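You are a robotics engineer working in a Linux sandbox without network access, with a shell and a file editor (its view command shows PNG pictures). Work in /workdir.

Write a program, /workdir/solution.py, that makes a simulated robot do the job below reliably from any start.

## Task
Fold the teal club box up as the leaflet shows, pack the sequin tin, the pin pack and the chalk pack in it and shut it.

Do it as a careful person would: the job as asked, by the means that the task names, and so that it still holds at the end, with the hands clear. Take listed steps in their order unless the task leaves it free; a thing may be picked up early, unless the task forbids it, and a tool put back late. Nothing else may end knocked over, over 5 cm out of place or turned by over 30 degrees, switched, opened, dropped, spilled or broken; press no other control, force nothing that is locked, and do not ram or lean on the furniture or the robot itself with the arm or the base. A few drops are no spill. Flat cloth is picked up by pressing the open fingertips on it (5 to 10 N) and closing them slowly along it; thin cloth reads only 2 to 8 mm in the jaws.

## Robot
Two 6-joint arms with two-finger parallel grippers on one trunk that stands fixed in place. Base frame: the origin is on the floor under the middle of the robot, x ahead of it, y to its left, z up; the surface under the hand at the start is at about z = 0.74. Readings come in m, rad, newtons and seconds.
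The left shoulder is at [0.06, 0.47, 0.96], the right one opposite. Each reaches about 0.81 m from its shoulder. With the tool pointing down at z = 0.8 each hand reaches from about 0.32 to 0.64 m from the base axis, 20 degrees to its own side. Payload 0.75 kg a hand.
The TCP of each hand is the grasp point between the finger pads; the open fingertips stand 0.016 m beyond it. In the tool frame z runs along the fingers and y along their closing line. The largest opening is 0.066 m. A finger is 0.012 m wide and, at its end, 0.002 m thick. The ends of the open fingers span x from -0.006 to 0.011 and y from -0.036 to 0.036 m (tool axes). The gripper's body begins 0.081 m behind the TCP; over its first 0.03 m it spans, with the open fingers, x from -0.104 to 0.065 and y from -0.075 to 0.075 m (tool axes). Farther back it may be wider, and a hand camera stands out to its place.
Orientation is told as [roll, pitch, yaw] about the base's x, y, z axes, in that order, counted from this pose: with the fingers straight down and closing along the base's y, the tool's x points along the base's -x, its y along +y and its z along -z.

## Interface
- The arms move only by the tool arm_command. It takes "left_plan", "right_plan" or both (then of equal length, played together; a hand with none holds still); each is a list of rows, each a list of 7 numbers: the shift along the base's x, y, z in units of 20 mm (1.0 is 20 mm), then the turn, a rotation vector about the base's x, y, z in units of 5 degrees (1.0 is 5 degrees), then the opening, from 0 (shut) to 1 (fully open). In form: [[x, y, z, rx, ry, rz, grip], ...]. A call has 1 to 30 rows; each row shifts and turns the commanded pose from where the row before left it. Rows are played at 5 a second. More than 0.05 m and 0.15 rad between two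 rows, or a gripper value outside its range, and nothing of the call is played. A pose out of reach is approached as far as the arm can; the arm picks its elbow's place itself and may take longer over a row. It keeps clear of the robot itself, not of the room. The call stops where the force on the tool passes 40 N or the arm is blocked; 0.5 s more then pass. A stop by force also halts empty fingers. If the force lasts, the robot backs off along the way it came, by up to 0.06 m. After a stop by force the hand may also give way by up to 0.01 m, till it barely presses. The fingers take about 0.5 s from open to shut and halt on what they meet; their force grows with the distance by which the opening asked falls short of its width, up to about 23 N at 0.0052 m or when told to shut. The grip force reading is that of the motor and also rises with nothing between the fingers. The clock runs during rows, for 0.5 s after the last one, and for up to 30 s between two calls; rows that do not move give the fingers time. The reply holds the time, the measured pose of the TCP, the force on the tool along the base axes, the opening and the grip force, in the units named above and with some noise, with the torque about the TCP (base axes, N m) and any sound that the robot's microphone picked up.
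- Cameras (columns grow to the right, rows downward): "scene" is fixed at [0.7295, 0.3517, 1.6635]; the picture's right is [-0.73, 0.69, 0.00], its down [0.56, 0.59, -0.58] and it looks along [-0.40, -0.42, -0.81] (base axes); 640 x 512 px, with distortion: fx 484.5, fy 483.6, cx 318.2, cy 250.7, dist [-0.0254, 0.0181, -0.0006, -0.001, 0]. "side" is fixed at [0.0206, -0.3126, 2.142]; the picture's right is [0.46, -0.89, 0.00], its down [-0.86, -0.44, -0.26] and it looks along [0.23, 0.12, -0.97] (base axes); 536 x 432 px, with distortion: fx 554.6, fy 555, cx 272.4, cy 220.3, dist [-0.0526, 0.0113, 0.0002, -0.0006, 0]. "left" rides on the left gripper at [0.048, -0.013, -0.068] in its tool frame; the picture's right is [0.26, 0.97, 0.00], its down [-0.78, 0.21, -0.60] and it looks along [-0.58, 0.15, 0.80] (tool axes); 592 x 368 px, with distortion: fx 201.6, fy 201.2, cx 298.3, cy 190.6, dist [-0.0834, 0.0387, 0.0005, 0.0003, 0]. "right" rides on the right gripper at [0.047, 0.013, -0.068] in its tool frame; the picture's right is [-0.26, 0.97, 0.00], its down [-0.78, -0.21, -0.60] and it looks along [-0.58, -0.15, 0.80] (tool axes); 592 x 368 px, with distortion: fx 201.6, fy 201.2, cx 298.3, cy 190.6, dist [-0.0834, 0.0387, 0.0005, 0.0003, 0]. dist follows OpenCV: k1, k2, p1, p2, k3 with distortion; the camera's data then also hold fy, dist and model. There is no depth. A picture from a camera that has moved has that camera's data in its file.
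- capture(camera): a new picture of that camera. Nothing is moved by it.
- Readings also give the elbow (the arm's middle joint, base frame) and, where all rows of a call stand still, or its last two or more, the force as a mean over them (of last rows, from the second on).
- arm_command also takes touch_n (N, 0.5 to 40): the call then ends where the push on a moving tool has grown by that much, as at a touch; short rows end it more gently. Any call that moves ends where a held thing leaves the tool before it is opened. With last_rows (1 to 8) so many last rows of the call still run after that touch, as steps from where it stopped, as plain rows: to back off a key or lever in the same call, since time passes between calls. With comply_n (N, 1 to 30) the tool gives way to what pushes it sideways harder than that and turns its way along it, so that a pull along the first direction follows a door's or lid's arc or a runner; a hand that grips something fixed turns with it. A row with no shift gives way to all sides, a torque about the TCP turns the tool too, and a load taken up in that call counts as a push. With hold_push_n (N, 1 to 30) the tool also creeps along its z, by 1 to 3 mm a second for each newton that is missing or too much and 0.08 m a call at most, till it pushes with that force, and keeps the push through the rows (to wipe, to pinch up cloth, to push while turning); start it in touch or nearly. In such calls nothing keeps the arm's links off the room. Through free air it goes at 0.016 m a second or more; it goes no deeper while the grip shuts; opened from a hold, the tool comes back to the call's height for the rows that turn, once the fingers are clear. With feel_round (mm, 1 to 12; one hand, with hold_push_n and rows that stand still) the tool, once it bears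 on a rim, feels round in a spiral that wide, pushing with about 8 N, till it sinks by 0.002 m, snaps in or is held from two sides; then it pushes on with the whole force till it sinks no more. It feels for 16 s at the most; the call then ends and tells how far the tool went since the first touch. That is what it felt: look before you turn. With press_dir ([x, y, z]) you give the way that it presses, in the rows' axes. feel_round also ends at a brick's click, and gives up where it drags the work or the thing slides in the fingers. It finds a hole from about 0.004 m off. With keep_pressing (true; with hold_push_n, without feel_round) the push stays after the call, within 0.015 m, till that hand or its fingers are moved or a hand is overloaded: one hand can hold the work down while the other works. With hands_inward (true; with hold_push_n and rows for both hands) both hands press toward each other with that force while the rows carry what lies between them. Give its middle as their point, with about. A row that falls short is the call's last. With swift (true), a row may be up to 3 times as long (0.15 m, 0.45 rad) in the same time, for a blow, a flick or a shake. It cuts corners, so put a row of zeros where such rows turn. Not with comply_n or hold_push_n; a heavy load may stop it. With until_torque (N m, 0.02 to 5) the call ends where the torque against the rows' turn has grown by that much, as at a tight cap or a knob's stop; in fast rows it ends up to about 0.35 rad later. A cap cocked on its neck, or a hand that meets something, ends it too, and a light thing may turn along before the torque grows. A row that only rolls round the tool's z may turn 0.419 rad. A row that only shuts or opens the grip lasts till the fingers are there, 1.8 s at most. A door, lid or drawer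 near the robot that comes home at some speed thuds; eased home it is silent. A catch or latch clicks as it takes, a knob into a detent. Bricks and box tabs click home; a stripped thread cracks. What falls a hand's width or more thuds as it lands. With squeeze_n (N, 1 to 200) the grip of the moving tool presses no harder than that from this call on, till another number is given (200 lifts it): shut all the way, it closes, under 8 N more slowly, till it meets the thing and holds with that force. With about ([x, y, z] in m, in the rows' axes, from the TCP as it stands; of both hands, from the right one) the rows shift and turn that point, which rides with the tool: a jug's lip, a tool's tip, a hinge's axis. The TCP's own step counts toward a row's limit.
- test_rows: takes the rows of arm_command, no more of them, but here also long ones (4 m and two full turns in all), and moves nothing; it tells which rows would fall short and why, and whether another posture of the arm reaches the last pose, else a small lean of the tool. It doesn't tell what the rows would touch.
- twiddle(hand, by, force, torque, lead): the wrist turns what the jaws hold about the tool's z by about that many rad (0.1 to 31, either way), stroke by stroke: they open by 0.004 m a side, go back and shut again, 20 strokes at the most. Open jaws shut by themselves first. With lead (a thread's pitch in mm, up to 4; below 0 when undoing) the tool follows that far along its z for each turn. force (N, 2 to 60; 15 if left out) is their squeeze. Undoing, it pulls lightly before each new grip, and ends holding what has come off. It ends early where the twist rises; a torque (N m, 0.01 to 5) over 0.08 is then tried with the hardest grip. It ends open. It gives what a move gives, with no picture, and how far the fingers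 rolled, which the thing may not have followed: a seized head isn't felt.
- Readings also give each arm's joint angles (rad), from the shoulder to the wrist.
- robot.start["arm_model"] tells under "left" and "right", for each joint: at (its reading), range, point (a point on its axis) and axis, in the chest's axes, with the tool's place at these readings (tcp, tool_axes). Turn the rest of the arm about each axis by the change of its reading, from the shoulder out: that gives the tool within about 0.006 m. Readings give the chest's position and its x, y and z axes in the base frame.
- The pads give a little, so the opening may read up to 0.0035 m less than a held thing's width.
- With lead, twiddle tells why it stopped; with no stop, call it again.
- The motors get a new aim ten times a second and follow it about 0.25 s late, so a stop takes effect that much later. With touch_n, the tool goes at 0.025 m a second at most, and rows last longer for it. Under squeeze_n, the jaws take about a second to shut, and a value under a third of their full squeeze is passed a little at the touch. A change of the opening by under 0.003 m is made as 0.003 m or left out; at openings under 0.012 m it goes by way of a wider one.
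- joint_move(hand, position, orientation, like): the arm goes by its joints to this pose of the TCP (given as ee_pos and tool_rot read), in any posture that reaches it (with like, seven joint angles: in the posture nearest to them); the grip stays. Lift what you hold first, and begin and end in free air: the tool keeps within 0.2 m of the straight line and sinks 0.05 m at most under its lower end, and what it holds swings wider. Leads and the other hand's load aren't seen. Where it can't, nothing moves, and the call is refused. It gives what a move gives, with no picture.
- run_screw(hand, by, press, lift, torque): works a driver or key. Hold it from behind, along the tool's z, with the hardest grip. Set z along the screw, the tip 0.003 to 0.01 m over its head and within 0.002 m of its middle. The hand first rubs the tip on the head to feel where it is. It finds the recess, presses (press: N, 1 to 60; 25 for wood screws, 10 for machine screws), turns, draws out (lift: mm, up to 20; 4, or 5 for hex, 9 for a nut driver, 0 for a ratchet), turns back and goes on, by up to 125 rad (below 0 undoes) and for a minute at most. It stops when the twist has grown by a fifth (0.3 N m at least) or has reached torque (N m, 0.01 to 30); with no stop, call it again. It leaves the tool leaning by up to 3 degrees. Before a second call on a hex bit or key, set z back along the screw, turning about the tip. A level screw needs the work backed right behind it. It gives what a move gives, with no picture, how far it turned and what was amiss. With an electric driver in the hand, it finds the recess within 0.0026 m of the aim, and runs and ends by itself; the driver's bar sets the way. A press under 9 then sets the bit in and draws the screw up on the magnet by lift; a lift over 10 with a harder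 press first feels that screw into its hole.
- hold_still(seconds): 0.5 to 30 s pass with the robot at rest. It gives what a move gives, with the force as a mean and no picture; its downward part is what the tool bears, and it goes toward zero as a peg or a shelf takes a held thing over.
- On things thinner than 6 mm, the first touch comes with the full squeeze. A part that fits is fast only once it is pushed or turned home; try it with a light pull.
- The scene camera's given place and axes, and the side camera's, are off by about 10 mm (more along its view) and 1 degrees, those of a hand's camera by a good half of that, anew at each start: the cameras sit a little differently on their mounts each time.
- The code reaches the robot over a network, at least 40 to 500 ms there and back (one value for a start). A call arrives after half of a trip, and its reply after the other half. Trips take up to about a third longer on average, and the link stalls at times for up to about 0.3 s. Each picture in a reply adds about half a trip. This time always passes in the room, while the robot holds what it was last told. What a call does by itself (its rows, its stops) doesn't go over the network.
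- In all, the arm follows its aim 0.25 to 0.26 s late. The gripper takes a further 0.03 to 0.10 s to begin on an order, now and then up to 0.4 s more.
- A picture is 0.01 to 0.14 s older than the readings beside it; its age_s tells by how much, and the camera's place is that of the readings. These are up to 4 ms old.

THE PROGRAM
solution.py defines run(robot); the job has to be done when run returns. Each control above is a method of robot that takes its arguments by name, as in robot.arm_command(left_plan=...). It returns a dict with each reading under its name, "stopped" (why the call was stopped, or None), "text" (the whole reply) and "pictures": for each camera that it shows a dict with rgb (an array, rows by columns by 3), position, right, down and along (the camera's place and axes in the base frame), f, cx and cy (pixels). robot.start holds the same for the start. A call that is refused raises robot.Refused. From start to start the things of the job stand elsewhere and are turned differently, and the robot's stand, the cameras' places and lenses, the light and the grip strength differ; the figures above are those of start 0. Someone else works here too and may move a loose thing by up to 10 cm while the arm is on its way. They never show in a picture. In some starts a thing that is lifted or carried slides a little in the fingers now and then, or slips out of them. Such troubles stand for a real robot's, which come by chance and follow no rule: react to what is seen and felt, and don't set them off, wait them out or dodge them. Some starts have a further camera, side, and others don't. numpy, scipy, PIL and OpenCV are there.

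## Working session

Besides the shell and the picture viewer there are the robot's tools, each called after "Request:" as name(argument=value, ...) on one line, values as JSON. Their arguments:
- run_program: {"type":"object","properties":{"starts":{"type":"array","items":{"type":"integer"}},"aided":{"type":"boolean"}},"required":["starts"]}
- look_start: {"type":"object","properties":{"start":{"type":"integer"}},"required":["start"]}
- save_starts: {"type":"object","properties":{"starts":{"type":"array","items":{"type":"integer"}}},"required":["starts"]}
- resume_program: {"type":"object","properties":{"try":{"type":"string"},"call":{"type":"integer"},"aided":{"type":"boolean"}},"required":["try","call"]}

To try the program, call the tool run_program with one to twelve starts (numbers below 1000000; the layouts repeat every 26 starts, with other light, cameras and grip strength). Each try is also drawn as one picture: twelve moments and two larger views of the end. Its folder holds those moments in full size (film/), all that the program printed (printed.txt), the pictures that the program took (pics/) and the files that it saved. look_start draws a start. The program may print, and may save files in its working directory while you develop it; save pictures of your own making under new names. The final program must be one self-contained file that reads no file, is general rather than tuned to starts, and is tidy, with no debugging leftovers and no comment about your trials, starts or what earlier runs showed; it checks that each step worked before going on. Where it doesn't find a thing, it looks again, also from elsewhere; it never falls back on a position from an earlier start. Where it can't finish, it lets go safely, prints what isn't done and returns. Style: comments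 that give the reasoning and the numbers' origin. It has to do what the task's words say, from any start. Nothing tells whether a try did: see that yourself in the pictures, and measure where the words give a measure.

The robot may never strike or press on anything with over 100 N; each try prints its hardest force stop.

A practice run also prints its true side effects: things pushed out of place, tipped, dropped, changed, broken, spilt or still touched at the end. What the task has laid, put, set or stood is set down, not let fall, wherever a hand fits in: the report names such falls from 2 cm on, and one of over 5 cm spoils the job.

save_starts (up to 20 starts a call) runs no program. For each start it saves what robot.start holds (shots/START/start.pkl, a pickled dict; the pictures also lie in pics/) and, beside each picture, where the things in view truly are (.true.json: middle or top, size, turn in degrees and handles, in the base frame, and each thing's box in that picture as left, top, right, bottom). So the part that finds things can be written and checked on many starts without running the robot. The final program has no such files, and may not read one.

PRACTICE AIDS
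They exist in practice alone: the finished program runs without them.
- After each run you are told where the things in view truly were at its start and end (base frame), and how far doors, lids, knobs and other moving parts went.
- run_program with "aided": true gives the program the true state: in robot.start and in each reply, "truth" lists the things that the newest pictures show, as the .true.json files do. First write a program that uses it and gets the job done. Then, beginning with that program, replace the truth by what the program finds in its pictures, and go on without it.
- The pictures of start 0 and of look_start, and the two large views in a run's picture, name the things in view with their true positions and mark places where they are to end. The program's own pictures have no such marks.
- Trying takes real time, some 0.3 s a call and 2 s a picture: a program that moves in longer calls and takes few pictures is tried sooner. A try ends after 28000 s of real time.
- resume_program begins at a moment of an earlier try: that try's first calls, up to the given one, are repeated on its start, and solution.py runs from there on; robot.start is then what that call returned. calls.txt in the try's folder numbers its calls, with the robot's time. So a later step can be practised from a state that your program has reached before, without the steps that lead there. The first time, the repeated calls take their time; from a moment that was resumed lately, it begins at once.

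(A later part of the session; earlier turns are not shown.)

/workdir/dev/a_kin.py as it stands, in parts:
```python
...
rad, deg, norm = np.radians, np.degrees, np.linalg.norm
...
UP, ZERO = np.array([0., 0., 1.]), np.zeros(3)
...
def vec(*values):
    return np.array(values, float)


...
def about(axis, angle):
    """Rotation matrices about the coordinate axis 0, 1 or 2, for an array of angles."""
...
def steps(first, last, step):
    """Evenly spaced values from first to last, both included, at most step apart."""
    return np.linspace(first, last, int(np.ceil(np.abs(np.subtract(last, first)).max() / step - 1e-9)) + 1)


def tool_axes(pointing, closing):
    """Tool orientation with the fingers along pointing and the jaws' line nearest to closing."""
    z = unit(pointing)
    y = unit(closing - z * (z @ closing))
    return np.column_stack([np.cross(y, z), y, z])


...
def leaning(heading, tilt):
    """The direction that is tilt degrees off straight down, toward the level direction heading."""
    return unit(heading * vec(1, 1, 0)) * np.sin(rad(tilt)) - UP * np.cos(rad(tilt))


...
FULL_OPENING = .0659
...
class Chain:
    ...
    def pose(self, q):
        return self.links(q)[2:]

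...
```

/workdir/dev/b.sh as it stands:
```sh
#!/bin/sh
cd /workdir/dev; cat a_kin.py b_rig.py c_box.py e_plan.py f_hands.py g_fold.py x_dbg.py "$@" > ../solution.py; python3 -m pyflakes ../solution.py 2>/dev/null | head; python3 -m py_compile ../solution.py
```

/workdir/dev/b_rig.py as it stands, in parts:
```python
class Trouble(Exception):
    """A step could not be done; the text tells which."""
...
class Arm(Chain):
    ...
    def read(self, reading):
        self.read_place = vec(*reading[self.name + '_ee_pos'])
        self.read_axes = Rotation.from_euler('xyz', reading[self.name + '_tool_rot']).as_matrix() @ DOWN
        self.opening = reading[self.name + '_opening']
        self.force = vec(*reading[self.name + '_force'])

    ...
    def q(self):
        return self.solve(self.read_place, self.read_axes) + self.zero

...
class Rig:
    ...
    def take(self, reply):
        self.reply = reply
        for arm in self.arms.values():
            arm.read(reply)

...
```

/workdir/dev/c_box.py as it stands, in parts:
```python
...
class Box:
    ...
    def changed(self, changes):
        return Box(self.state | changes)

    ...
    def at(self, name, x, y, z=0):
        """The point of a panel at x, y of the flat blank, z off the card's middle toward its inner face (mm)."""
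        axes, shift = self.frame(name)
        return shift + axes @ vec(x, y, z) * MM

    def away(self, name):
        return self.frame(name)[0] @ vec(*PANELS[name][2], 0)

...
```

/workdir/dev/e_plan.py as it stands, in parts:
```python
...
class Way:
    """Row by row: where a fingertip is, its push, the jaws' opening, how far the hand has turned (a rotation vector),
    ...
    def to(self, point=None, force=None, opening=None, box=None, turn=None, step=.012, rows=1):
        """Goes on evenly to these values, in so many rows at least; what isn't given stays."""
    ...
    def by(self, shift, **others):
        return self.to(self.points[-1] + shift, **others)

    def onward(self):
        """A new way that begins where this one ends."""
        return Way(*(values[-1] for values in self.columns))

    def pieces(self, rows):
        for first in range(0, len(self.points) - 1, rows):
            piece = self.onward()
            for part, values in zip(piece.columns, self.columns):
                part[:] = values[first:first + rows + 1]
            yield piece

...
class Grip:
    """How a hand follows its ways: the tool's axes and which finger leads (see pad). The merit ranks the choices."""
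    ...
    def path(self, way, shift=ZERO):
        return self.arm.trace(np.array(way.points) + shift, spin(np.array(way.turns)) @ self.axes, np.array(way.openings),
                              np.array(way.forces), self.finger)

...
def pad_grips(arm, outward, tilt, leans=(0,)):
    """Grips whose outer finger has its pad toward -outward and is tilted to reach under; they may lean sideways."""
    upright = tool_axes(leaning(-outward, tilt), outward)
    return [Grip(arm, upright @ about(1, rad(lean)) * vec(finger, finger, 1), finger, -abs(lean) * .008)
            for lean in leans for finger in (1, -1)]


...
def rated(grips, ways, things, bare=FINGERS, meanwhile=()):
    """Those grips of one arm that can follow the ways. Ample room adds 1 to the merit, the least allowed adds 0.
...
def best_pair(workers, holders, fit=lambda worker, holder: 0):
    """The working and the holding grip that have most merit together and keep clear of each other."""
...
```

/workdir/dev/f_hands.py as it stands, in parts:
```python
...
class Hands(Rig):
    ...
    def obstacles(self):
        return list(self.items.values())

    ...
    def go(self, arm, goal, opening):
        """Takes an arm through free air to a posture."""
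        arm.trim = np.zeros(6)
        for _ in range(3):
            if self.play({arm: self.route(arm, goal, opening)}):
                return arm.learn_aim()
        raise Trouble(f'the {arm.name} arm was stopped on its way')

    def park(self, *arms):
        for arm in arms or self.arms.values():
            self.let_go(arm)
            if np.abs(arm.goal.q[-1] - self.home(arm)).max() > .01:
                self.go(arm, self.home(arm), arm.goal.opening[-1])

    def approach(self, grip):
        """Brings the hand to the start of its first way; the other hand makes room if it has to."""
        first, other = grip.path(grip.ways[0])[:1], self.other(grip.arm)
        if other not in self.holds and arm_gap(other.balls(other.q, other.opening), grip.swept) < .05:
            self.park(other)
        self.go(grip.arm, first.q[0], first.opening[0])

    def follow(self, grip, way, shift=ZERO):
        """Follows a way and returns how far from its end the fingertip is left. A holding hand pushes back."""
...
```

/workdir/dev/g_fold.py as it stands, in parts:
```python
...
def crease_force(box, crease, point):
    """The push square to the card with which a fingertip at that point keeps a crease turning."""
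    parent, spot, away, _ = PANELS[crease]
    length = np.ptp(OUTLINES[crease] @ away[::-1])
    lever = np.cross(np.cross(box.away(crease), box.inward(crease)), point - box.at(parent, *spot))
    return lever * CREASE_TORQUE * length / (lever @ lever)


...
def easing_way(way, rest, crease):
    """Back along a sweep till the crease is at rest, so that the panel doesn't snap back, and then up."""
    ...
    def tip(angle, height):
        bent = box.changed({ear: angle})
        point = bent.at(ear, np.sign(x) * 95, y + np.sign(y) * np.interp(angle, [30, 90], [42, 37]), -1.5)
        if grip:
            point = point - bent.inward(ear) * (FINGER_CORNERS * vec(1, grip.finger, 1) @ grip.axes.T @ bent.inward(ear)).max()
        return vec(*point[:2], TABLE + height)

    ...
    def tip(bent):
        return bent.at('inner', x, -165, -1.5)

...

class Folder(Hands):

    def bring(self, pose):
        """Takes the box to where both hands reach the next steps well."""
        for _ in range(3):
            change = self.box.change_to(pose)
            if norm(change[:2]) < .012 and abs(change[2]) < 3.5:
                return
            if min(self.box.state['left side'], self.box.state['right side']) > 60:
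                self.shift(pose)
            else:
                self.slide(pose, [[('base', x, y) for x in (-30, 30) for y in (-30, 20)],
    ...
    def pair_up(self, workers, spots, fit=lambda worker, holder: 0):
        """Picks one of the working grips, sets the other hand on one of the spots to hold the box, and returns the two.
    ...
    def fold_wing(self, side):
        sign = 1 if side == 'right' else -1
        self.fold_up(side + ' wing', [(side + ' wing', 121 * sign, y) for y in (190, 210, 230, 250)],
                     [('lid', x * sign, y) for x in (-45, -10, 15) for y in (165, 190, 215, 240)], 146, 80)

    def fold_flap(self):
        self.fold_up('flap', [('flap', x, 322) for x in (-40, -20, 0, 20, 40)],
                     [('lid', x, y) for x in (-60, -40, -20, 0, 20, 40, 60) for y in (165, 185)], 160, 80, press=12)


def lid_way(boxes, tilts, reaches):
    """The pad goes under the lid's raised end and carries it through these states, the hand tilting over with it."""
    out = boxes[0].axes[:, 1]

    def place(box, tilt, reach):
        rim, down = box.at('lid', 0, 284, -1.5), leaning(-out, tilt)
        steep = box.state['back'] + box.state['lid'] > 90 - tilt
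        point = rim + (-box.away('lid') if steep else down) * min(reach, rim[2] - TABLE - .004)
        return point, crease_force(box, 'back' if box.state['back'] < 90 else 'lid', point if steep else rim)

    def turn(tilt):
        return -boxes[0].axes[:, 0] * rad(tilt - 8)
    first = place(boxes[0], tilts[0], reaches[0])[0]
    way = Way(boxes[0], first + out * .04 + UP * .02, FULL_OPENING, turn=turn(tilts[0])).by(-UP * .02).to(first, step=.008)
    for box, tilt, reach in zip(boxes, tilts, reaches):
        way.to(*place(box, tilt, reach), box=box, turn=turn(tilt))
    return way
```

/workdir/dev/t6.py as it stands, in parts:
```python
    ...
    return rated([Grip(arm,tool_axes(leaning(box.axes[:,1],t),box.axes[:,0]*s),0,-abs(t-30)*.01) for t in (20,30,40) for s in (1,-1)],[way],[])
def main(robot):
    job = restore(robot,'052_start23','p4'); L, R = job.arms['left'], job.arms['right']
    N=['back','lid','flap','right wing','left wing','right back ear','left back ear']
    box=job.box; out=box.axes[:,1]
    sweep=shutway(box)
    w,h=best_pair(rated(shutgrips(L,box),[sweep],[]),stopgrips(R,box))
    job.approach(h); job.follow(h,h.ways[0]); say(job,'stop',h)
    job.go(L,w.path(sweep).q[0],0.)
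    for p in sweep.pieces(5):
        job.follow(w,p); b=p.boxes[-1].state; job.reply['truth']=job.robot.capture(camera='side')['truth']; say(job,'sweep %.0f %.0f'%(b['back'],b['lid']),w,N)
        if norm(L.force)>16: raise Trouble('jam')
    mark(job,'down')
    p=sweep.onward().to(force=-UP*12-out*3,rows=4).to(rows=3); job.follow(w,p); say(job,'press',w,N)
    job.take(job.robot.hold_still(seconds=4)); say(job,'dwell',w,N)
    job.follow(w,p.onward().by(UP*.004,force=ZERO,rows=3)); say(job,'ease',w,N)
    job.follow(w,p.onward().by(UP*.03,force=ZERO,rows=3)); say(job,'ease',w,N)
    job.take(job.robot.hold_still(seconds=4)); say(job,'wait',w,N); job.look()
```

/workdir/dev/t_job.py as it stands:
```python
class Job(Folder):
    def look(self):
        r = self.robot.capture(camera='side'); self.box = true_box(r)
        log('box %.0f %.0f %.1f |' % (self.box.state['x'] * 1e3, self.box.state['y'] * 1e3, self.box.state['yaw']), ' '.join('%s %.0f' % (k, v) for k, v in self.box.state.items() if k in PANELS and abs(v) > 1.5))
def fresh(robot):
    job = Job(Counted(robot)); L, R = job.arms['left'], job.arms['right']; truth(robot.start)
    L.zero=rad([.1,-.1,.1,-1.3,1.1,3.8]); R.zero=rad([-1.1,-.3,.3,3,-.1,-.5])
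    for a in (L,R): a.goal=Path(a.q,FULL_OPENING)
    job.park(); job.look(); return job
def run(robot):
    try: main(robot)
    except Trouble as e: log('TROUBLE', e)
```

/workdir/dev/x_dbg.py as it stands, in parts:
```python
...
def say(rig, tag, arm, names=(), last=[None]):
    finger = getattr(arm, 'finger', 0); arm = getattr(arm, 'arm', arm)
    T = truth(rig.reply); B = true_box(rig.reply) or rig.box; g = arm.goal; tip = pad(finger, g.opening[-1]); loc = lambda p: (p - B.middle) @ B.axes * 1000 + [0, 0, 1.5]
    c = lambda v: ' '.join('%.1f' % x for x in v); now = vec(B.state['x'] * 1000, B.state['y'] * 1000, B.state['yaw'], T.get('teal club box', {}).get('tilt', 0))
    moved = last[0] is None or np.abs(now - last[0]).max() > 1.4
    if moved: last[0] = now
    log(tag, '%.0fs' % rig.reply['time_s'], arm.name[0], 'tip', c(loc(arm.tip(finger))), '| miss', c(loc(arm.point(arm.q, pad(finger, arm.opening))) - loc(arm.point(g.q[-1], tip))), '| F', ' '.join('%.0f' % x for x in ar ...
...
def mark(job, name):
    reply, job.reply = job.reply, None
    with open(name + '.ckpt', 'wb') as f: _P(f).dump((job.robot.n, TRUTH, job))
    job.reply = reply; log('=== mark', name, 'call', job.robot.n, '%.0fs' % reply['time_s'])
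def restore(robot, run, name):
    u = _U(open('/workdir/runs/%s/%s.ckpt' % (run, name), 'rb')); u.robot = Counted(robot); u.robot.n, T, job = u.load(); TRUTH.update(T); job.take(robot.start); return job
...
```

View /workdir/runs/053_start23/film.png

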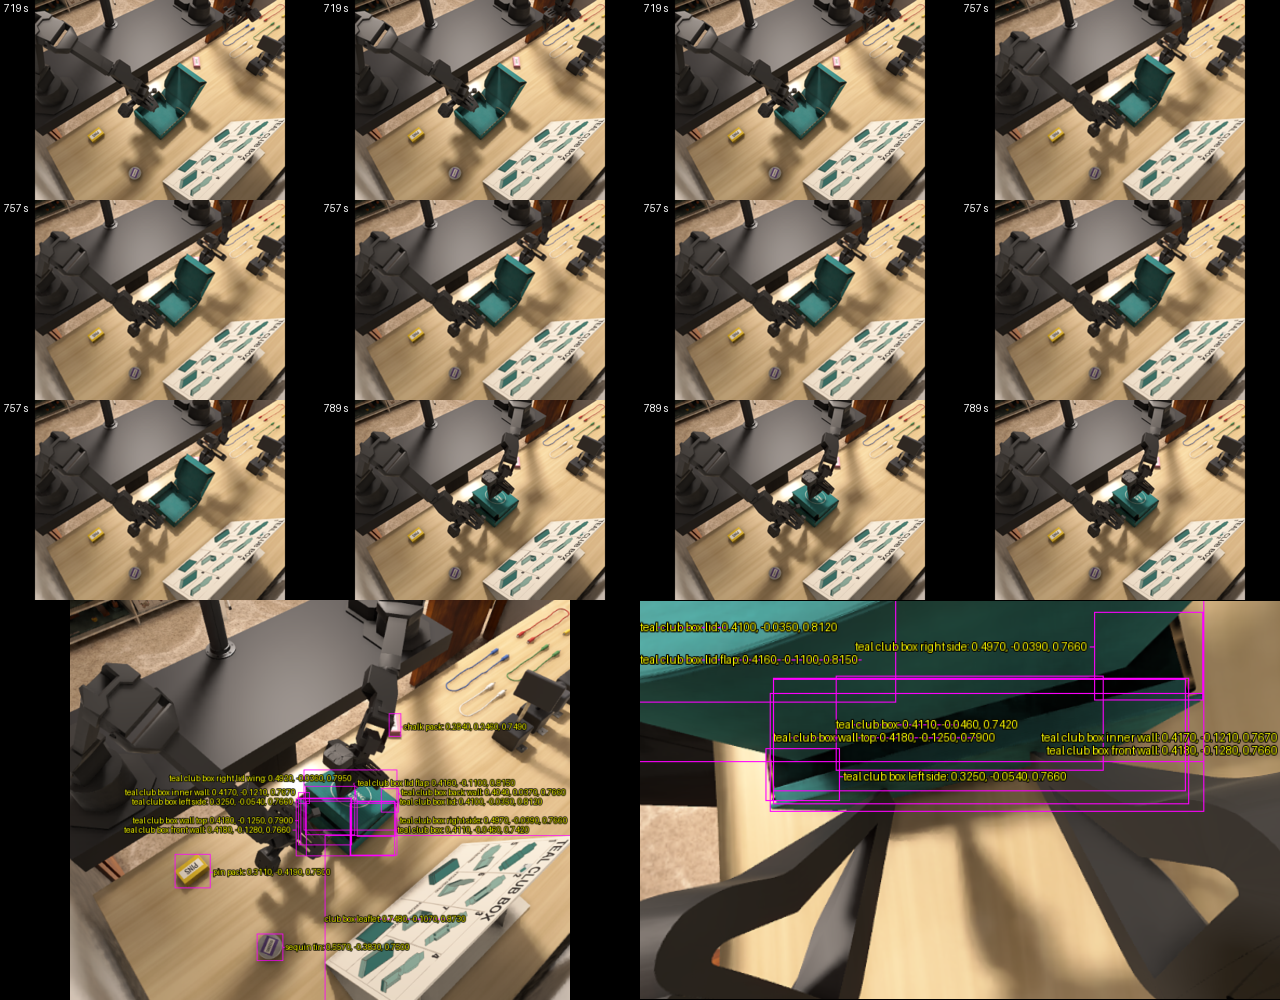

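```bash
cd /workdir/dev; cp t6.py t6_shut.py; python3 - <<'E'
s=open('t6.py').read()
s=s[:s.index('def main')]+'''def main(robot):
    job = restore(robot,'053_start23','down'); L, R = job.arms['left'], job.arms['right']
    N=['back','lid','flap','right wing','left wing','right back ear','left back ear']
    job.look(); box=job.box; out=box.axes[:,1]
    w=Grip(L,L.pose(L.goal.q[-1])[1])
    def see(tag): job.reply['truth']=job.robot.capture(camera='side')['truth']; say(job,tag,w,N)
    p=Way(box,L.tip()).by(UP*.004).by(-out*.025,step=.005).by(-UP*.005).to(force=-UP*15,rows=4).to(rows=2); job.follow(w,p); see('press15')
    p=p.onward().to(force=-UP*30,rows=4).to(rows=2); job.follow(w,p); see('press30')
    job.take(job.robot.hold_still(seconds=30)); see('dwell')
    job.take(job.robot.hold_still(seconds=30)); see('dwell')
    p=p.onward().by(UP*.004,force=ZERO,rows=3); job.follow(w,p); see('ease')
    for i in range(4):
        p=p.onward().by(UP*.025+out*.008,rows=4); job.follow(w,p); see('ease')
    job.take(job.robot.hold_still(seconds=10)); see('wait'); job.look()
'''
open('t6.py','w').write(s)
E
./b.sh t_job.py t6.py
```

```text
(no output)
```

Request:
resume_program(try="053_start23", call=247, aided=true)

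```text
start 23: the program ran to its end; ended at 864 s after 22 calls; force stops 1, the hardest at 43 N; side effects: club box front is still touched; club box lid is still touched; picture: runs/054_start23/film.png
truly, at the start (base frame, m): teal club box middle [0.392, -0.147, 0.741], turned -6.0 degrees; sequin tin middle [0.557, -0.383, 0.75], turned -59.0 degrees; teal club box inside top [0.392, -0.145, 0.743], turned -6.0 degrees; pin pack middle [0.311, -0.419, 0.75], turned -86.0 degrees; chalk pack middle [0.303, 0.243, 0.749], turned -34.0 degrees; teal club box left lid wing middle [0.313, 0.071, 0.741], turned to 0.0 degrees (shut 90.0, open 0.0); teal club box left back ear middle [0.293, -0.031, 0.741], turned to 0.0 degrees (shut 90.0, open 0.0); teal club box lid middle [0.413, 0.058, 0.741], turned to 0.0 degrees (shut 90.0, open 0.0); teal club box back wall middle [0.403, -0.042, 0.741], turned to -0.0 degrees (shut 90.0, open 0.0); teal club box inner wall middle [0.376, -0.306, 0.741], turned to 0.0 degrees (shut 90.0, open 0.0); teal club box left side middle [0.282, -0.136, 0.741], turned to 0.0 degrees (shut 90.0, open 0.0); teal club box lid flap middle [0.423, 0.154, 0.741], turned to 0.0 degrees (shut 90.0, open 0.0); teal club box wall top middle [0.378, -0.28, 0.741], turned to -0.0 degrees (shut 90.0, open 0.0); teal club box front wall middle [0.381, -0.252, 0.741], turned to -0.0 degrees (shut 90.0, open 0.0); teal club box right front ear middle [0.491, -0.265, 0.741], turned to -0.0 degrees (shut 90.0, open 0.0); teal club box right lid wing middle [0.513, 0.051, 0.741], turned to 0.0 degrees (shut 90.0, open 0.0)
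truly, at the end (base frame, m): teal club box middle [0.411, -0.046, 0.742], turned 5.0 degrees; sequin tin middle [0.557, -0.383, 0.75], turned -59.0 degrees; teal club box inside top [0.411, -0.044, 0.743], turned 5.0 degrees; pin pack middle [0.311, -0.419, 0.75], turned -86.0 degrees; chalk pack middle [0.284, 0.246, 0.749], turned -40.0 degrees; teal club box wall top middle [0.418, -0.124, 0.79], turned to 81.7 degrees (shut 90.0, open 0.0); teal club box front wall middle [0.418, -0.127, 0.766], turned to 89.5 degrees (shut 90.0, open 0.0); teal club box inner wall middle [0.418, -0.12, 0.767], turned to 97.4 degrees (shut 90.0, open 0.0); teal club box lid flap middle [0.414, -0.075, 0.878], turned to 100.7 degrees (shut 90.0, open 0.0); teal club box left front ear middle [0.361, -0.129, 0.766], turned to 89.6 degrees (shut 90.0, open 0.0); teal club box right front ear middle [0.475, -0.119, 0.766], turned to 89.6 degrees (shut 90.0, open 0.0); teal club box lid middle [0.408, -0.009, 0.841], turned to 59.0 degrees (shut 90.0, open 0.0); teal club box right lid wing middle [0.491, -0.017, 0.83], turned to 90.4 degrees (shut 90.0, open 0.0); teal club box left lid wing middle [0.327, -0.031, 0.83], turned to 87.1 degrees (shut 90.0, open 0.0); teal club box left side middle [0.325, -0.053, 0.766], turned to 89.9 degrees (shut 90.0, open 0.0); teal club box right side middle [0.498, -0.039, 0.766], turned to 89.7 degrees (shut 90.0, open 0.0)
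truly, parts that move: teal club box left lid wing turns from 90 (shut) to 0 (open) degrees: 0 at the start, 0 to 149 on the way, 87.1 at the end; teal club box left back ear turns from 90 (shut) to 0 (open) degrees: 0 at the start, -48.5 to 172 on the way, 98 at the end; teal club box lid turns from 90 (shut) to 0 (open) degrees: 0 at the start, 0 to 92.3 on the way, 59 at the end; teal club box back wall turns from 90 (shut) to 0 (open) degrees: -0 at the start, -0.6 to 90.7 on the way, 90.7 at the end; teal club box inner wall turns from 90 (shut) to 0 (open) degrees: 0 at the start, -0.4 to 110.4 on the way, 97.4 at the end; teal club box left side turns from 90 (shut) to 0 (open) degrees: 0 at the start, 0 to 152 on the way, 89.9 at the end; teal club box lid flap turns from 90 (shut) to 0 (open) degrees: 0 at the start, 0 to 172 on the way, 100.7 at the end; teal club box wall top turns from 90 (shut) to 0 (open) degrees: -0 at the start, -0 to 97.7 on the way, 81.7 at the end
```

```bash
cd /workdir; cat $(ls -d runs/*/ | tail -1)out.txt
```

```text
box 412 -47 5.0 | front 90 top 82 inner 97 back 91 lid 92 flap 101 right side 90 right front ear 90 right back ear 93 right wing 91 left side 90 left front ear 90 left back ear 98 left wing 88
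press15 778s l tip 0.8 -45.4 45.7 | miss 1.8 2.4 -0.6 | F -1 4 15 | 90.7 92.1 101.0 91.3 87.8 93.4 98.0 | box 412.0 -46.7 5.0 0.0
press30 780s l tip 0.9 -45.4 45.2 | miss 1.9 2.3 -1.1 | F -1 2 29 | 90.7 92.2 101.9 91.3 87.8 93.4 98.0
dwell 812s l tip 0.8 -45.6 45.0 | miss 1.8 2.4 -1.3 | F 0 -0 29 | 90.7 92.3 103.9 90.8 87.8 93.4 98.0
dwell 843s l tip 0.9 -45.6 45.0 | miss 1.7 2.4 -1.3 | F 1 1 30 | 90.7 92.3 103.9 90.5 87.8 93.4 98.0
ease 844s l tip 1.7 -47.3 53.6 | miss 2.5 0.8 3.3 | F 1 -1 -0 | 90.7 89.0 100.8 90.5 87.8 93.4 98.0
ease 846s l tip -0.5 -43.2 78.5 | miss -0.3 -2.9 3.3 | F 4 -5 -1 | 90.7 81.7 100.7 90.5 87.8 93.4 98.0
ease 848s l tip -0.4 -34.3 103.2 | miss -0.1 -1.7 2.9 | F 2 -6 -1 | 90.7 71.8 100.7 90.5 87.8 93.4 98.0
ease 850s l tip -1.7 -27.0 128.6 | miss -1.4 -2.4 3.4 | F 3 -4 -1 | 90.7 64.3 100.7 90.5 87.8 93.4 98.0
ease 852s l tip -1.8 -18.6 153.4 | miss -1.5 -2.0 3.1 | F 3 -4 -1 | 90.7 62.9 100.7 90.5 87.8 93.4 98.0
wait 863s l tip -1.4 -17.2 154.9 | miss -1.1 -0.6 4.6 | F 2 -4 0 | 90.7 59.0 100.7 90.4 87.1 93.4 98.0
box 411 -46 4.7 | front 90 top 82 inner 97 back 91 lid 59 flap 101 right side 90 right front ear 90 right back ear 93 right wing 90 left side 90 left front ear 90 left back ear 98 left wing 87
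```

```bash
cd /workdir; for r in 050 051 052; do echo "#### $r"; awk '/^    except Trouble as e: log/{f=1;next} f' runs/${r}_start23/solution.py | head -40; done; cat runs/051_start23/out.txt | cut -c1-170; head -12 runs/052_start23/out.txt | cut -c1-170
```

```text
#### 050
def main(robot):
    job = restore(robot,'039_start23','rolled'); L, R = job.arms['left'], job.arms['right']; box=job.box
    job.fold_ear('right back ear'); job.fold_ear('left back ear'); mark(job,'ears2')
    job.bring(vec(.418,-.135,6)); mark(job,'p3')
    job.fold_flap(); mark(job,'flap')
    job.fold_wing('right'); mark(job,'wing')
    job.fold_wing('left'); mark(job,'wings')
#### 051
def main(robot):
    job = restore(robot,'050_start23','wings'); L, R = job.arms['left'], job.arms['right']; box=job.box
    N=['back','lid','flap','right wing','left wing','right back ear','left back ear']
    job.let_go(R)
    out=box.axes[:,1]; edge=('lid',0,284)
    foot=box.at(*edge,-1.5)
    down=Way(box, foot+out*.01+UP*.06, FULL_OPENING).by(-UP*.057)
    touch=down.onward().to(foot,-out*6,step=.003).to(rows=3)
    lift=touch.onward()
    for a in steps(0,36,3):
        b=box.changed({'lid':a}); p=b.at(*edge,-1.5); lift.to(p,crease_force(b,'lid',p)-b.away('lid')*6,box=b)
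    off=lift.onward().to(rows=2).by(out*.012,force=ZERO,rows=3)
    ws=rated(pad_grips(L,out,8),[down,touch,lift,off],[])
    w,h=job.pair_up(ws,[('base',x,y) for x in (-25,) for y in (-20,)])
    job.approach(w)
    for way in w.ways: job.follow(w,way); say(job,'pry',w,N)
    job.look(); mark(job,'pried'); box=job.box
    A=steps(0,92,3)
    sweep=lid_way([box.changed({'back':a,'lid':8+a*.1}) for a in A],'back',np.interp(A,[10,80],[35,50]),.045); ease=easing_way(sweep,55,'back')
    ws=rated(pad_grips(L,out,8),[sweep,ease],[]); log([g.merit for g in ws], [arm_gap(R.balls(R.q,0),g.swept) for g in ws])
    w,h=job.pair_up(ws,[('base',x,y) for x in (-45,-25,0,25) for y in (-40,-20,0)])
    job.approach(w)
    for p in sweep.pieces(5):
        job.follow(w,p); say(job,'sweep %.0f'%p.boxes[-1].state['back'],w,N)
        if TRUTH['lid']['now']>65: break
    else:
        job.take(job.robot.hold_still(seconds=4)); say(job,'dwell',w,N); mark(job,'up')
        job.follow(w,ease); job.look(); job.park(); mark(job,'lid')
#### 052
def shutway(box):
    b0,l0=box.state['back'],box.state['lid']
    A=steps(b0+l0,180,3); back=np.interp(A,[b0+l0,122],[b0,92])
    return lid_way([box.changed({'back':b,'lid':a-min(b,90)}) for a,b in zip(A,back)],np.interp(A,[50,90,140,180],[45,50,50,40]),np.interp(A,[50,80,122,180],[.04,.05,.07,.04]))
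def main(robot):
    job = restore(robot,'051_start23','lid'); L, R = job.arms['left'], job.arms['right']
    N=['back','lid','flap','right wing','left wing','right back ear','left back ear']
    job.bring(vec(.41,-.04,5)); job.park(); mark(job,'p4'); box=job.box
    out=box.axes[:,1]
    sweep=shutway(box)
    ws=rated(pad_grips(L,out,8),[sweep],[]); log([g.merit for g in ws])
    w,h=job.pair_up(ws,[('top',x,-131.5) for x in (-50,-25,0,25,50)])
    job.approach(w)
    for p in sweep.pieces(5):
        job.follow(w,p); b=p.boxes[-1].state; say(job,'sweep %.0f %.0f'%(b['back'],b['lid']),w,N)
    mark(job,'down')
    p=sweep.onward().to(force=-UP*12-out*3,rows=4).to(rows=3); job.follow(w,p); say(job,'press',w,N)
    job.take(job.robot.hold_still(seconds=4)); say(job,'dwell',w,N)
    job.follow(w,p.onward().by(UP*.004,force=ZERO,rows=3)); say(job,'ease',w,N)
    job.follow(w,p.onward().by(UP*.03,force=ZERO,rows=3)); say(job,'ease',w,N)
    job.take(job.robot.hold_still(seconds=4)); say(job,'wait',w,N); job.look()
pair 2 62 1.94 left 1.0 0.94 59.68
hold 660s r tip -25.7 -20.8 1.8 | miss -0.5 -0.7 -1.2 | F 0 1 18 |  | box 417.0 -133.8 5.7 0.0
pry 665s l tip -0.0 292.8 3.3 | miss -1.0 -1.0 0.4 | F 1 -1 0 | 0.0 -0.0 101.0 91.3 86.5 92.9 98.1
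pry 667s l tip -3.2 285.5 0.8 | miss -2.8 1.5 0.9 | F -2 8 -0 | 0.0 0.0 101.0 91.3 86.5 92.9 98.1
pry 670s l tip -3.6 257.0 91.3 | miss -1.2 1.1 0.6 | F -1 8 3 | 2.9 32.3 101.0 91.3 86.5 92.9 98.1
pry 672s l tip -2.9 265.7 92.3 | miss -0.4 -2.2 1.6 | F 1 -2 -2 | -0.0 6.8 100.9 91.3 86.5 92.9 98.1
box 417 -134 5.0 | front 90 top 82 inner 97 lid 7 flap 101 right side 89 right front ear 90 right back ear 93 right wing 91 left side 89 left front ear 90 left back ear 9
=== mark pried call 199 672s
[np.float64(0.8345823052500843)] [np.float64(0.03208879999143223)]
pair 1 154 1.45 left 0.83 0.62 52.26
hold 688s r tip -46.5 -20.0 2.0 | miss -1.5 0.0 -1.0 | F 1 2 18 | 
sweep 0 693s l tip -1.7 292.5 6.3 | miss -1.7 1.8 -0.8 | F -2 1 1 | -0.0 6.8 100.9 91.3 86.5 92.9 98.1
sweep 3 695s l tip 1.7 269.5 7.9 | miss 1.7 4.5 -1.3 | F -1 5 3 | -0.0 9.4 100.9 91.3 86.5 92.9 98.1
sweep 18 696s l tip 0.6 239.5 51.0 | miss 0.6 1.3 0.8 | F 1 2 -1 | 6.9 22.5 100.9 91.3 86.5 92.9 98.1
sweep 33 698s l tip 0.8 207.4 98.5 | miss 0.8 1.7 -0.3 | F 0 0 -2 | 17.5 30.5 100.9 91.3 86.5 92.9 98.1
sweep 47 700s l tip 0.9 171.2 130.4 | miss 0.9 1.3 -0.7 | F -2 3 0 | 32.6 33.9 100.9 91.3 86.5 92.9 98.1
sweep 62 702s l tip 0.6 131.2 149.2 | miss 0.6 0.2 -0.8 | F -2 4 0 | 48.6 34.4 100.9 91.3 86.5 92.9 98.1
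sweep 77 703s l tip -1.2 88.8 156.1 | miss -1.3 0.3 -1.4 | F -2 3 0 | 64.5 34.4 100.9 91.3 86.5 92.9 98.1
sweep 92 705s l tip -0.4 46.0 150.9 | miss -0.5 0.5 -2.3 | F -1 4 1 | 81.4 33.1 100.9 91.3 86.5 92.9 98.1
dwell 710s l tip -0.4 45.1 151.2 | miss -0.4 -0.4 -2.0 | F -2 4 1 | 83.1 31.1 100.9 91.3 86.5 92.9 98.1
=== mark up call 213 710s
box 417 -135 5.0 | front 90 top 82 inner 97 back 44 lid 16 flap 101 right side 89 right front ear 90 right back ear 93 right wing 91 left side 89 left front ear 90 left b
=== mark lid call 218 722s
shift 729s r tip -85.7 -35.2 25.0 | miss 1.3 -0.2 0.0 | F 0 0 1 | 88.8 89.0 | box 417.0 -134.6 5.0 0.0
shift 733s r tip -85.5 -33.8 24.4 | miss -0.1 -2.6 -0.6 | F -1 -2 1 | 88.8 89.8 | box 409.0 -44.2 4.8 0.0
shift 736s r tip -85.7 -31.6 95.2 | miss -0.2 -0.2 0.2 | F -0 -1 -1 | 88.8 89.8
box 409 -44 4.8 | front 90 top 82 inner 97 back 38 lid 16 flap 101 right side 89 right front ear 90 right back ear 93 right wing 91 left side 90 left front ear 90 left ba
=== mark p4 call 224 741s
[np.float64(1.0)]
pair 1 321 1.72 left 1.0 0.8 42.75
hold 749s r tip 40.5 -91.4 23.7 | miss -9.2 -10.5 -27.7 | F 1 -0 0 | 
sweep 38 16 754s l tip -0.4 207.4 121.2 | miss -1.0 1.4 -0.9 | F -1 0 -0 | 38.1 15.4 101.5 91.3 86.4 92.8 98.0
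sweep 41 17 755s l tip -1.1 179.7 126.6 | miss -1.7 -0.7 0.4 | F -2 3 0 | 42.6 15.4 101.5 91.3 86.4 92.8 98.0
sweep 53 20 757s l tip -0.0 151.6 140.8 | miss -1.7 -0.0 -0.2 | F -3 2 0 | 42.6 17.7 101.4 91.3 86.4 92.8 98.0 | box 408.9 -50.9 5.2 0.0
sweep 64 23 759s l tip -0.0 115.4 145.7 | miss -2.5 -0.7 0.2 | F -1 2 -0 | 42.6 20.8 101.4 91.3 86.4 92.8 98.0
```

```bash
cd /workdir/dev
python3 - <<'E'
s=open('g_fold.py').read()
i=s.index('def lid_way'); lid=s[i:]; s=s[:i].rstrip()+'\n'
s=s.replace("(165, 185)], 160, 80, press=12)","(165, 185)], 112, 50)")
s=s.replace('class Folder(Hands):',lid.rstrip()+'\n\n\nclass Folder(Hands):')
s+='''
    def pry_lid(self):
        """Lifts the lid's end off the table by pushing against the flap's crease, so that a finger fits under it."""
        box, edge = self.box, ('lid', 0, 284)
        foot, out = box.at(*edge, -1.5), box.axes[:, 1]
        way = Way(box, foot + out * .01 + UP * .06, FULL_OPENING).by(-UP * .057).to(foot, -out * 6, step=.003).to(rows=3)
        for angle in steps(0, 40, 3):
            bent = box.changed({'lid': angle})
            point = bent.at(*edge, -1.5)
            way.to(point, crease_force(bent, 'lid', point) - bent.away('lid') * 6, box=bent)
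        way.to(rows=2).by(out * .012, force=ZERO, rows=3)
        worker, _ = self.pair_up(rated(pad_grips(self.lid_hand, out, 8), [way], self.obstacles()),
                                 [('base', x, y) for x in (-25, 0, 25) for y in (-40, -20)],
                                 lambda _, holder: -abs((holder.ways[0].points[-1] - box.middle) @ box.axes[:, 0]) / .1)
        self.approach(worker)
        self.follow(worker, way)
        self.look()

    def raise_back(self):
        box, angles = self.box, steps(0, 92, 3)
        sweep = lid_way([box.changed({'back': angle, 'lid': 8 + angle * .1}) for angle in angles],
                        np.interp(angles, [10, 80], [35, 50]), np.full(len(angles), .045))
        ease = easing_way(sweep, 55, 'back')
        worker, _ = self.pair_up(rated(pad_grips(self.lid_hand, box.axes[:, 1], 8), [sweep, ease], self.obstacles()),
                                 [('base', x, y) for x in (-45, -25, 0, 25, 45) for y in (-40, -20, 0)])
        self.approach(worker)
        self.follow(worker, sweep)
        self.take(self.robot.hold_still(seconds=4))
        say(self, 'back', worker, ['back', 'lid'])
        self.follow(worker, ease)
        self.look()
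'''
open('g_fold.py','w').write(s)
open('t6.py','w').write('''def main(robot):
    job = restore(robot,'050_start23','p3'); L, R = job.arms['left'], job.arms['right']
    job.fold_flap(); mark(job,'flap')
    job.fold_wing('right'); job.fold_wing('left'); mark(job,'wings')
    job.pry_lid(); job.raise_back(); mark(job,'lid')
    job.bring(vec(.41,-.04,5)); job.park(); job.look(); mark(job,'p4')
''')
E
./b.sh t_job.py t6.py
```

```text
(no output)
```

Request:
resume_program(try="050_start23", call=146, aided=true)

```text
start 23: the program ran to its end; ended at 712 s after 67 calls; force stops 1, the hardest at 43 N; side effects: none; picture: runs/055_start23/film.png
truly, at the start (base frame, m): teal club box middle [0.392, -0.147, 0.741], turned -6.0 degrees; sequin tin middle [0.557, -0.383, 0.75], turned -59.0 degrees; teal club box inside top [0.392, -0.145, 0.743], turned -6.0 degrees; pin pack middle [0.311, -0.419, 0.75], turned -86.0 degrees; chalk pack middle [0.303, 0.243, 0.749], turned -34.0 degrees; teal club box left lid wing middle [0.313, 0.071, 0.741], turned to 0.0 degrees (shut 90.0, open 0.0); teal club box left back ear middle [0.293, -0.031, 0.741], turned to 0.0 degrees (shut 90.0, open 0.0); teal club box lid middle [0.413, 0.058, 0.741], turned to 0.0 degrees (shut 90.0, open 0.0); teal club box back wall middle [0.403, -0.042, 0.741], turned to -0.0 degrees (shut 90.0, open 0.0); teal club box inner wall middle [0.376, -0.306, 0.741], turned to 0.0 degrees (shut 90.0, open 0.0); teal club box left side middle [0.282, -0.136, 0.741], turned to 0.0 degrees (shut 90.0, open 0.0); teal club box lid flap middle [0.423, 0.154, 0.741], turned to 0.0 degrees (shut 90.0, open 0.0); teal club box wall top middle [0.378, -0.28, 0.741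], turned to -0.0 degrees (shut 90.0, open 0.0); teal club box front wall middle [0.381, -0.252, 0.741], turned to -0.0 degrees (shut 90.0, open 0.0); teal club box right front ear middle [0.491, -0.265, 0.741], turned to -0.0 degrees (shut 90.0, open 0.0); teal club box right lid wing middle [0.513, 0.051, 0.741], turned to 0.0 degrees (shut 90.0, open 0.0)
truly, at the end (base frame, m): teal club box middle [0.412, -0.043, 0.742], turned 4.0 degrees; sequin tin middle [0.557, -0.383, 0.75], turned -59.0 degrees; teal club box inside top [0.412, -0.041, 0.743], turned 4.0 degrees; pin pack middle [0.311, -0.419, 0.75], turned -86.0 degrees; chalk pack middle [0.277, 0.25, 0.749], turned -35.0 degrees; white lead middle [0.38, 0.503, 0.743]; teal club box lid flap middle [0.389, 0.256, 0.752], turned to 32.5 degrees (shut 90.0, open 0.0); white plug middle [0.359, 0.599, 0.746], turned 0.0 degrees; white plug middle [0.401, 0.599, 0.746], turned 0.0 degrees; teal club box left lid wing middle [0.313, 0.16, 0.76], turned to 86.5 degrees (shut 90.0, open 0.0); teal club box lid middle [0.397, 0.163, 0.741], turned to -0.0 degrees (shut 90.0, open 0.0); teal club box right lid wing middle [0.478, 0.172, 0.76], turned to 89.7 degrees (shut 90.0, open 0.0); teal club box left front ear middle [0.361, -0.125, 0.766], turned to 89.6 degrees (shut 90.0, open 0.0); teal club box wall top middle [0.418, -0.121, 0.79], turned to 81.6 degrees (shut 90.0, open 0.0); teal club box front wall middle [0.419, -0.124, 0.766], turned to 89.5 degrees (shut 90.0, open 0.0); teal club box inner wall middle [0.418, -0.117, 0.767], turned to 97.4 degrees (shut 90.0, open 0.0)
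truly, parts that move: teal club box left lid wing turns from 90 (shut) to 0 (open) degrees: 0 at the start, 0 to 148.4 on the way, 86.5 at the end; teal club box left back ear turns from 90 (shut) to 0 (open) degrees: 0 at the start, -48.5 to 172 on the way, 98.1 at the end; teal club box lid turns from 90 (shut) to 0 (open) degrees: 0 at the start, 0 to 0.2 on the way, -0 at the end; teal club box back wall turns from 90 (shut) to 0 (open) degrees: -0 at the start, -0.6 to 0.1 on the way, -0 at the end; teal club box inner wall turns from 90 (shut) to 0 (open) degrees: 0 at the start, -0.4 to 110.4 on the way, 97.4 at the end; teal club box left side turns from 90 (shut) to 0 (open) degrees: 0 at the start, 0 to 152 on the way, 89.7 at the end; teal club box lid flap turns from 90 (shut) to 0 (open) degrees: 0 at the start, 0 to 118.9 on the way, 32.5 at the end; teal club box wall top turns from 90 (shut) to 0 (open) degrees: -0 at the start, -0 to 97.7 on the way, 81.6 at the end
```

```bash
cd /workdir; cat $(ls -d runs/*/ | tail -1)out.txt | cut -c1-220
```

```text
pair 10 1240 0.61 left 1.0 -0.02 35.91
hold 496s r tip -20.5 164.0 0.6 | miss -0.4 -1.0 -2.5 | F 1 1 21 |  | box 417.9 -134.0 6.1 0.0
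touch 511s l tip -40.6 323.9 0.7 | miss -0.2 1.9 0.6 | F -3 15 5 | -0.0
lift 515s l tip -40.5 316.8 24.5 | miss -0.2 1.2 -1.8 | F -3 13 3 | 36.8
dwell 529s l tip -40.8 272.3 26.6 | miss -0.6 -4.0 0.3 | F 1 4 1 | 118.9
box 418 -134 6.1 | front 90 top 82 inner 97 flap 69 right side 89 right front ear 90 right back ear 93 left side 89 left front ear 90 left back ear 98
=== mark flap call 159 532s
pair 5 1025 0.62 left 0.8 0.8 29.36
hold 554s r tip -45.0 213.1 1.5 | miss 0.0 -1.9 -1.5 | F 1 1 21 | 
touch 564s l tip 119.6 248.8 0.7 | miss -1.4 -1.2 0.8 | F 12 3 5 | 0.1
lift 568s l tip 110.8 248.3 27.4 | miss -1.5 -1.1 1.4 | F 10 3 4 | 41.6
dwell 584s l tip 55.5 246.6 15.9 | miss -6.1 -2.9 -1.5 | F 4 -1 3 | 153.7
box 418 -134 6.3 | front 90 top 82 inner 97 flap 69 right side 89 right front ear 90 right back ear 93 right wing 90 left side 89 left front ear 90 left back ear 98
pair 10 2037 -0.59 left 0.76 0.29 16.17
hold 605s r tip 45.8 212.0 1.3 | miss 1.7 -2.7 -1.6 | F 0 -1 20 | 
touch 614s l tip -123.0 251.2 0.5 | miss -1.0 2.0 0.5 | F -12 4 2 | 0.1
lift 618s l tip -117.8 250.7 22.7 | miss -2.1 2.1 -3.1 | F -13 3 1 | 33.9
dwell 634s l tip -62.8 249.3 16.4 | miss 2.1 0.4 -0.7 | F -3 -1 3 | 148.4
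box 418 -133 5.9 | front 90 top 82 inner 97 flap 69 right side 89 right front ear 90 right back ear 93 right wing 90 left side 89 left front ear 90 left back ear 98 left wing 86
=== mark wings call 188 637s
pair 2 328 2.0 left 1.0 1.0 104.17
hold 648s r tip -0.4 -19.7 2.7 | miss 0.5 0.6 -0.3 | F 0 -0 20 | 
box 419 -132 6.1 | front 90 top 82 inner 97 flap 69 right side 89 right front ear 90 right back ear 93 right wing 90 left side 89 left front ear 90 left back ear 98 left wing 86
pair 1 205 0.72 left 0.12 0.61 51.96
hold 670s r tip -44.3 -21.5 2.0 | miss 0.7 -1.9 -1.0 | F 3 2 16 | 
back 688s l tip -4.8 43.5 150.0 | miss -4.8 -2.1 -3.2 | F -2 3 1 | 0.0 -0.0 | box 418.8 -132.6 6.1 0.0
box 419 -133 6.1 | front 90 top 82 inner 97 flap 41 right side 89 right front ear 90 right back ear 93 right wing 90 left side 89 left front ear 90 left back ear 98 left wing 86
=== mark lid call 204 692s
shift 697s r tip -85.7 -34.9 26.3 | miss 1.2 0.1 1.3 | F -1 1 0 | 88.8 89.0
shift 701s r tip -85.7 -35.7 25.2 | miss 3.0 -2.5 0.2 | F -2 -4 3 | 88.8 89.7 | box 412.4 -42.6 4.4 0.0
shift 704s r tip -87.8 -33.5 96.2 | miss 0.9 -0.4 1.2 | F -0 0 -1 | 88.8 89.7
box 412 -43 4.4 | front 90 top 82 inner 97 flap 41 right side 89 right front ear 90 right back ear 93 right wing 90 left side 90 left front ear 90 left back ear 98 left wing 86
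box 412 -43 4.5 | front 90 top 82 inner 97 flap 32 right side 89 right front ear 90 right back ear 93 right wing 90 left side 90 left front ear 90 left back ear 98 left wing 86
=== mark p4 call 213 712s
```

```bash
cd /workdir/dev; python3 - <<'E'
s=open('g_fold.py').read()
s=s.replace("way = Way(box, foot + out * .01 + UP * .06, FULL_OPENING).by(-UP * .057).to(foot, -out * 6, step=.003).to(rows=3)",
"way = Way(box, foot + out * .03 + UP * .06, FULL_OPENING).to(foot + out * .012 + UP * .003).to(foot, -out * 6, step=.003).to(rows=3)")
s=s.replace("rated(pad_grips(self.lid_hand, out, 8), [way], self.obstacles()),\n                                 [('base', x, y) for x in (-25, 0, 25) for y in (-40, -20)]","rated(pad_grips(self.lid_hand, out, 32), [way], self.obstacles()),\n                                 [('base', x, y) for x in (-25, 0, 25) for y in (-40, -20)]")
open('g_fold.py','w').write(s)
open('t6.py','w').write('''
def shutway(box,last):
    b0,l0=box.state['back'],box.state['lid']; out=box.axes[:,1]
    A=steps(b0+l0,last,3); back=np.interp(A,[b0+l0,118],[b0,91])
    boxes=[box.changed({'back':b,'lid':a-min(b,90)}) for a,b in zip(A,back)]
    reach=np.interp(A,[50,80,118,160],[30,45,85,80]); tilts=np.interp(A,[50,110,180],[50,50,40])
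    pts=[b.at('lid',0,284-r,-3.5) for b,r in zip(boxes,reach)]
    way=Way(box,pts[0]+out*.05+UP*.01).to(pts[0]+out*.01,step=.01)
    for b,p,t in zip(boxes,pts,tilts): way.to(p,crease_force(b,'back' if b.state['back']<90 else 'lid',p),box=b,turn=-box.axes[:,0]*rad(t-50))
    return way
def shutgrips(arm,box): return [Grip(arm,tool_axes(leaning(-box.axes[:,1],50),box.axes[:,0])@about(2,rad(r))) for r in range(0,360,90)]
def stopgrips(arm,box,sign=-1):
    out=box.axes[:,1]*sign; p=box.at('base',0,85*sign,32); way=Way(box,p+out*.03+UP*.06,FULL_OPENING).to(p+out*.015).to(p+out*(.005 if sign<0 else .006),step=.003).to(rows=2)
    return rated([Grip(arm,tool_axes(leaning(-out,t),box.axes[:,0]*s),0,-abs(t-40)*.01) for t in (20,30,40,50) for s in (1,-1)],[way],[])
def main(robot):
    job = restore(robot,'055_start23','wings'); L, R = job.arms['left'], job.arms['right']
    job.pry_lid(); job.raise_back(); mark(job,'lid')
    job.bring(vec(.41,-.04,5)); job.park(); job.look(); mark(job,'p4')
    N=['back','lid','flap','right wing','left wing','right back ear','left back ear']
    box=job.box; out=box.axes[:,1]
    sweep=shutway(box,153)
    w,h=best_pair(rated(shutgrips(L,box),[sweep],[]),stopgrips(R,box))
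    job.approach(h); job.follow(h,h.ways[0]); say(job,'stop',h)
    job.go(L,w.path(sweep).q[0],0.)
    for p in sweep.pieces(12):
        job.follow(w,p); b=p.boxes[-1].state; job.reply['truth']=job.robot.capture(camera='side')['truth']; say(job,'sweep %.0f %.0f'%(b['back'],b['lid']),w,N)
        if norm(L.force)>16: raise Trouble('jam')
    job.look(); job.w,job.h=w,h; mark(job,'half')
''')
E
./b.sh t_job.py t6.py
```

```text
(no output)
```

Request:
resume_program(try="055_start23", call=188, aided=true)

```text
start 23: the program ran to its end; ended at 746 s after 42 calls; force stops 0; side effects: club box front is still touched; picture: runs/056_start23/film.png
truly, at the start (base frame, m): teal club box middle [0.392, -0.147, 0.741], turned -6.0 degrees; sequin tin middle [0.557, -0.383, 0.75], turned -59.0 degrees; teal club box inside top [0.392, -0.145, 0.743], turned -6.0 degrees; pin pack middle [0.311, -0.419, 0.75], turned -86.0 degrees; chalk pack middle [0.303, 0.243, 0.749], turned -34.0 degrees; teal club box left lid wing middle [0.313, 0.071, 0.741], turned to 0.0 degrees (shut 90.0, open 0.0); teal club box left back ear middle [0.293, -0.031, 0.741], turned to 0.0 degrees (shut 90.0, open 0.0); teal club box lid middle [0.413, 0.058, 0.741], turned to 0.0 degrees (shut 90.0, open 0.0); teal club box back wall middle [0.403, -0.042, 0.741], turned to -0.0 degrees (shut 90.0, open 0.0); teal club box inner wall middle [0.376, -0.306, 0.741], turned to 0.0 degrees (shut 90.0, open 0.0); teal club box left side middle [0.282, -0.136, 0.741], turned to 0.0 degrees (shut 90.0, open 0.0); teal club box lid flap middle [0.423, 0.154, 0.741], turned to 0.0 degrees (shut 90.0, open 0.0); teal club box wall top middle [0.378, -0.28, 0.741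], turned to -0.0 degrees (shut 90.0, open 0.0); teal club box front wall middle [0.381, -0.252, 0.741], turned to -0.0 degrees (shut 90.0, open 0.0); teal club box right front ear middle [0.491, -0.265, 0.741], turned to -0.0 degrees (shut 90.0, open 0.0); teal club box right lid wing middle [0.513, 0.051, 0.741], turned to 0.0 degrees (shut 90.0, open 0.0)
truly, at the end (base frame, m): teal club box middle [0.423, -0.075, 0.741], turned 4.0 degrees; sequin tin middle [0.557, -0.383, 0.75], turned -59.0 degrees; teal club box inside top [0.422, -0.073, 0.743], turned 4.0 degrees; pin pack middle [0.311, -0.419, 0.75], turned -86.0 degrees; chalk pack middle [0.284, 0.246, 0.749], turned -40.0 degrees; teal club box wall top middle [0.427, -0.153, 0.79], turned to 81.6 degrees (shut 90.0, open 0.0); teal club box front wall middle [0.428, -0.156, 0.766], turned to 89.5 degrees (shut 90.0, open 0.0); teal club box inner wall middle [0.427, -0.149, 0.767], turned to 97.4 degrees (shut 90.0, open 0.0); teal club box left back ear middle [0.358, -0.004, 0.765], turned to 97.9 degrees (shut 90.0, open 0.0); teal club box left side middle [0.336, -0.08, 0.766], turned to 90.0 degrees (shut 90.0, open 0.0); teal club box back wall middle [0.416, 0.025, 0.757], turned to 40.6 degrees (shut 90.0, open 0.0); teal club box right back ear middle [0.478, 0.006, 0.766], turned to 92.5 degrees (shut 90.0, open 0.0); teal club box right side middle [0.509, -0.069, 0.766], turned to 88.7 degrees (shut 90.0, open 0.0); teal club box lid middle [0.412, 0.102, 0.822], turned to -0.2 degrees (shut 90.0, open 0.0); teal club box left lid wing middle [0.329, 0.087, 0.838], turned to 86.4 degrees (shut 90.0, open 0.0); teal club box right lid wing middle [0.494, 0.097, 0.838], turned to 89.7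 degrees (shut 90.0, open 0.0)
truly, parts that move: teal club box left lid wing turns from 90 (shut) to 0 (open) degrees: 0 at the start, 0 to 148.4 on the way, 86.4 at the end; teal club box left back ear turns from 90 (shut) to 0 (open) degrees: 0 at the start, 0 to 118 on the way, 97.9 at the end; teal club box lid turns from 90 (shut) to 0 (open) degrees: 0 at the start, -6.6 to 14.2 on the way, -0.2 at the end; teal club box back wall turns from 90 (shut) to 0 (open) degrees: -0 at the start, -0.1 to 91.6 on the way, 40.6 at the end; teal club box inner wall turns from 90 (shut) to 0 (open) degrees: 0 at the start, 0 to 97.4 on the way, 97.4 at the end; teal club box left side turns from 90 (shut) to 0 (open) degrees: 0 at the start, 0 to 90 on the way, 90 at the end; teal club box lid flap turns from 90 (shut) to 0 (open) degrees: 0 at the start, 0 to 127.2 on the way, 75.3 at the end; teal club box wall top turns from 90 (shut) to 0 (open) degrees: -0 at the start, -0 to 81.6 on the way, 81.6 at the end
```

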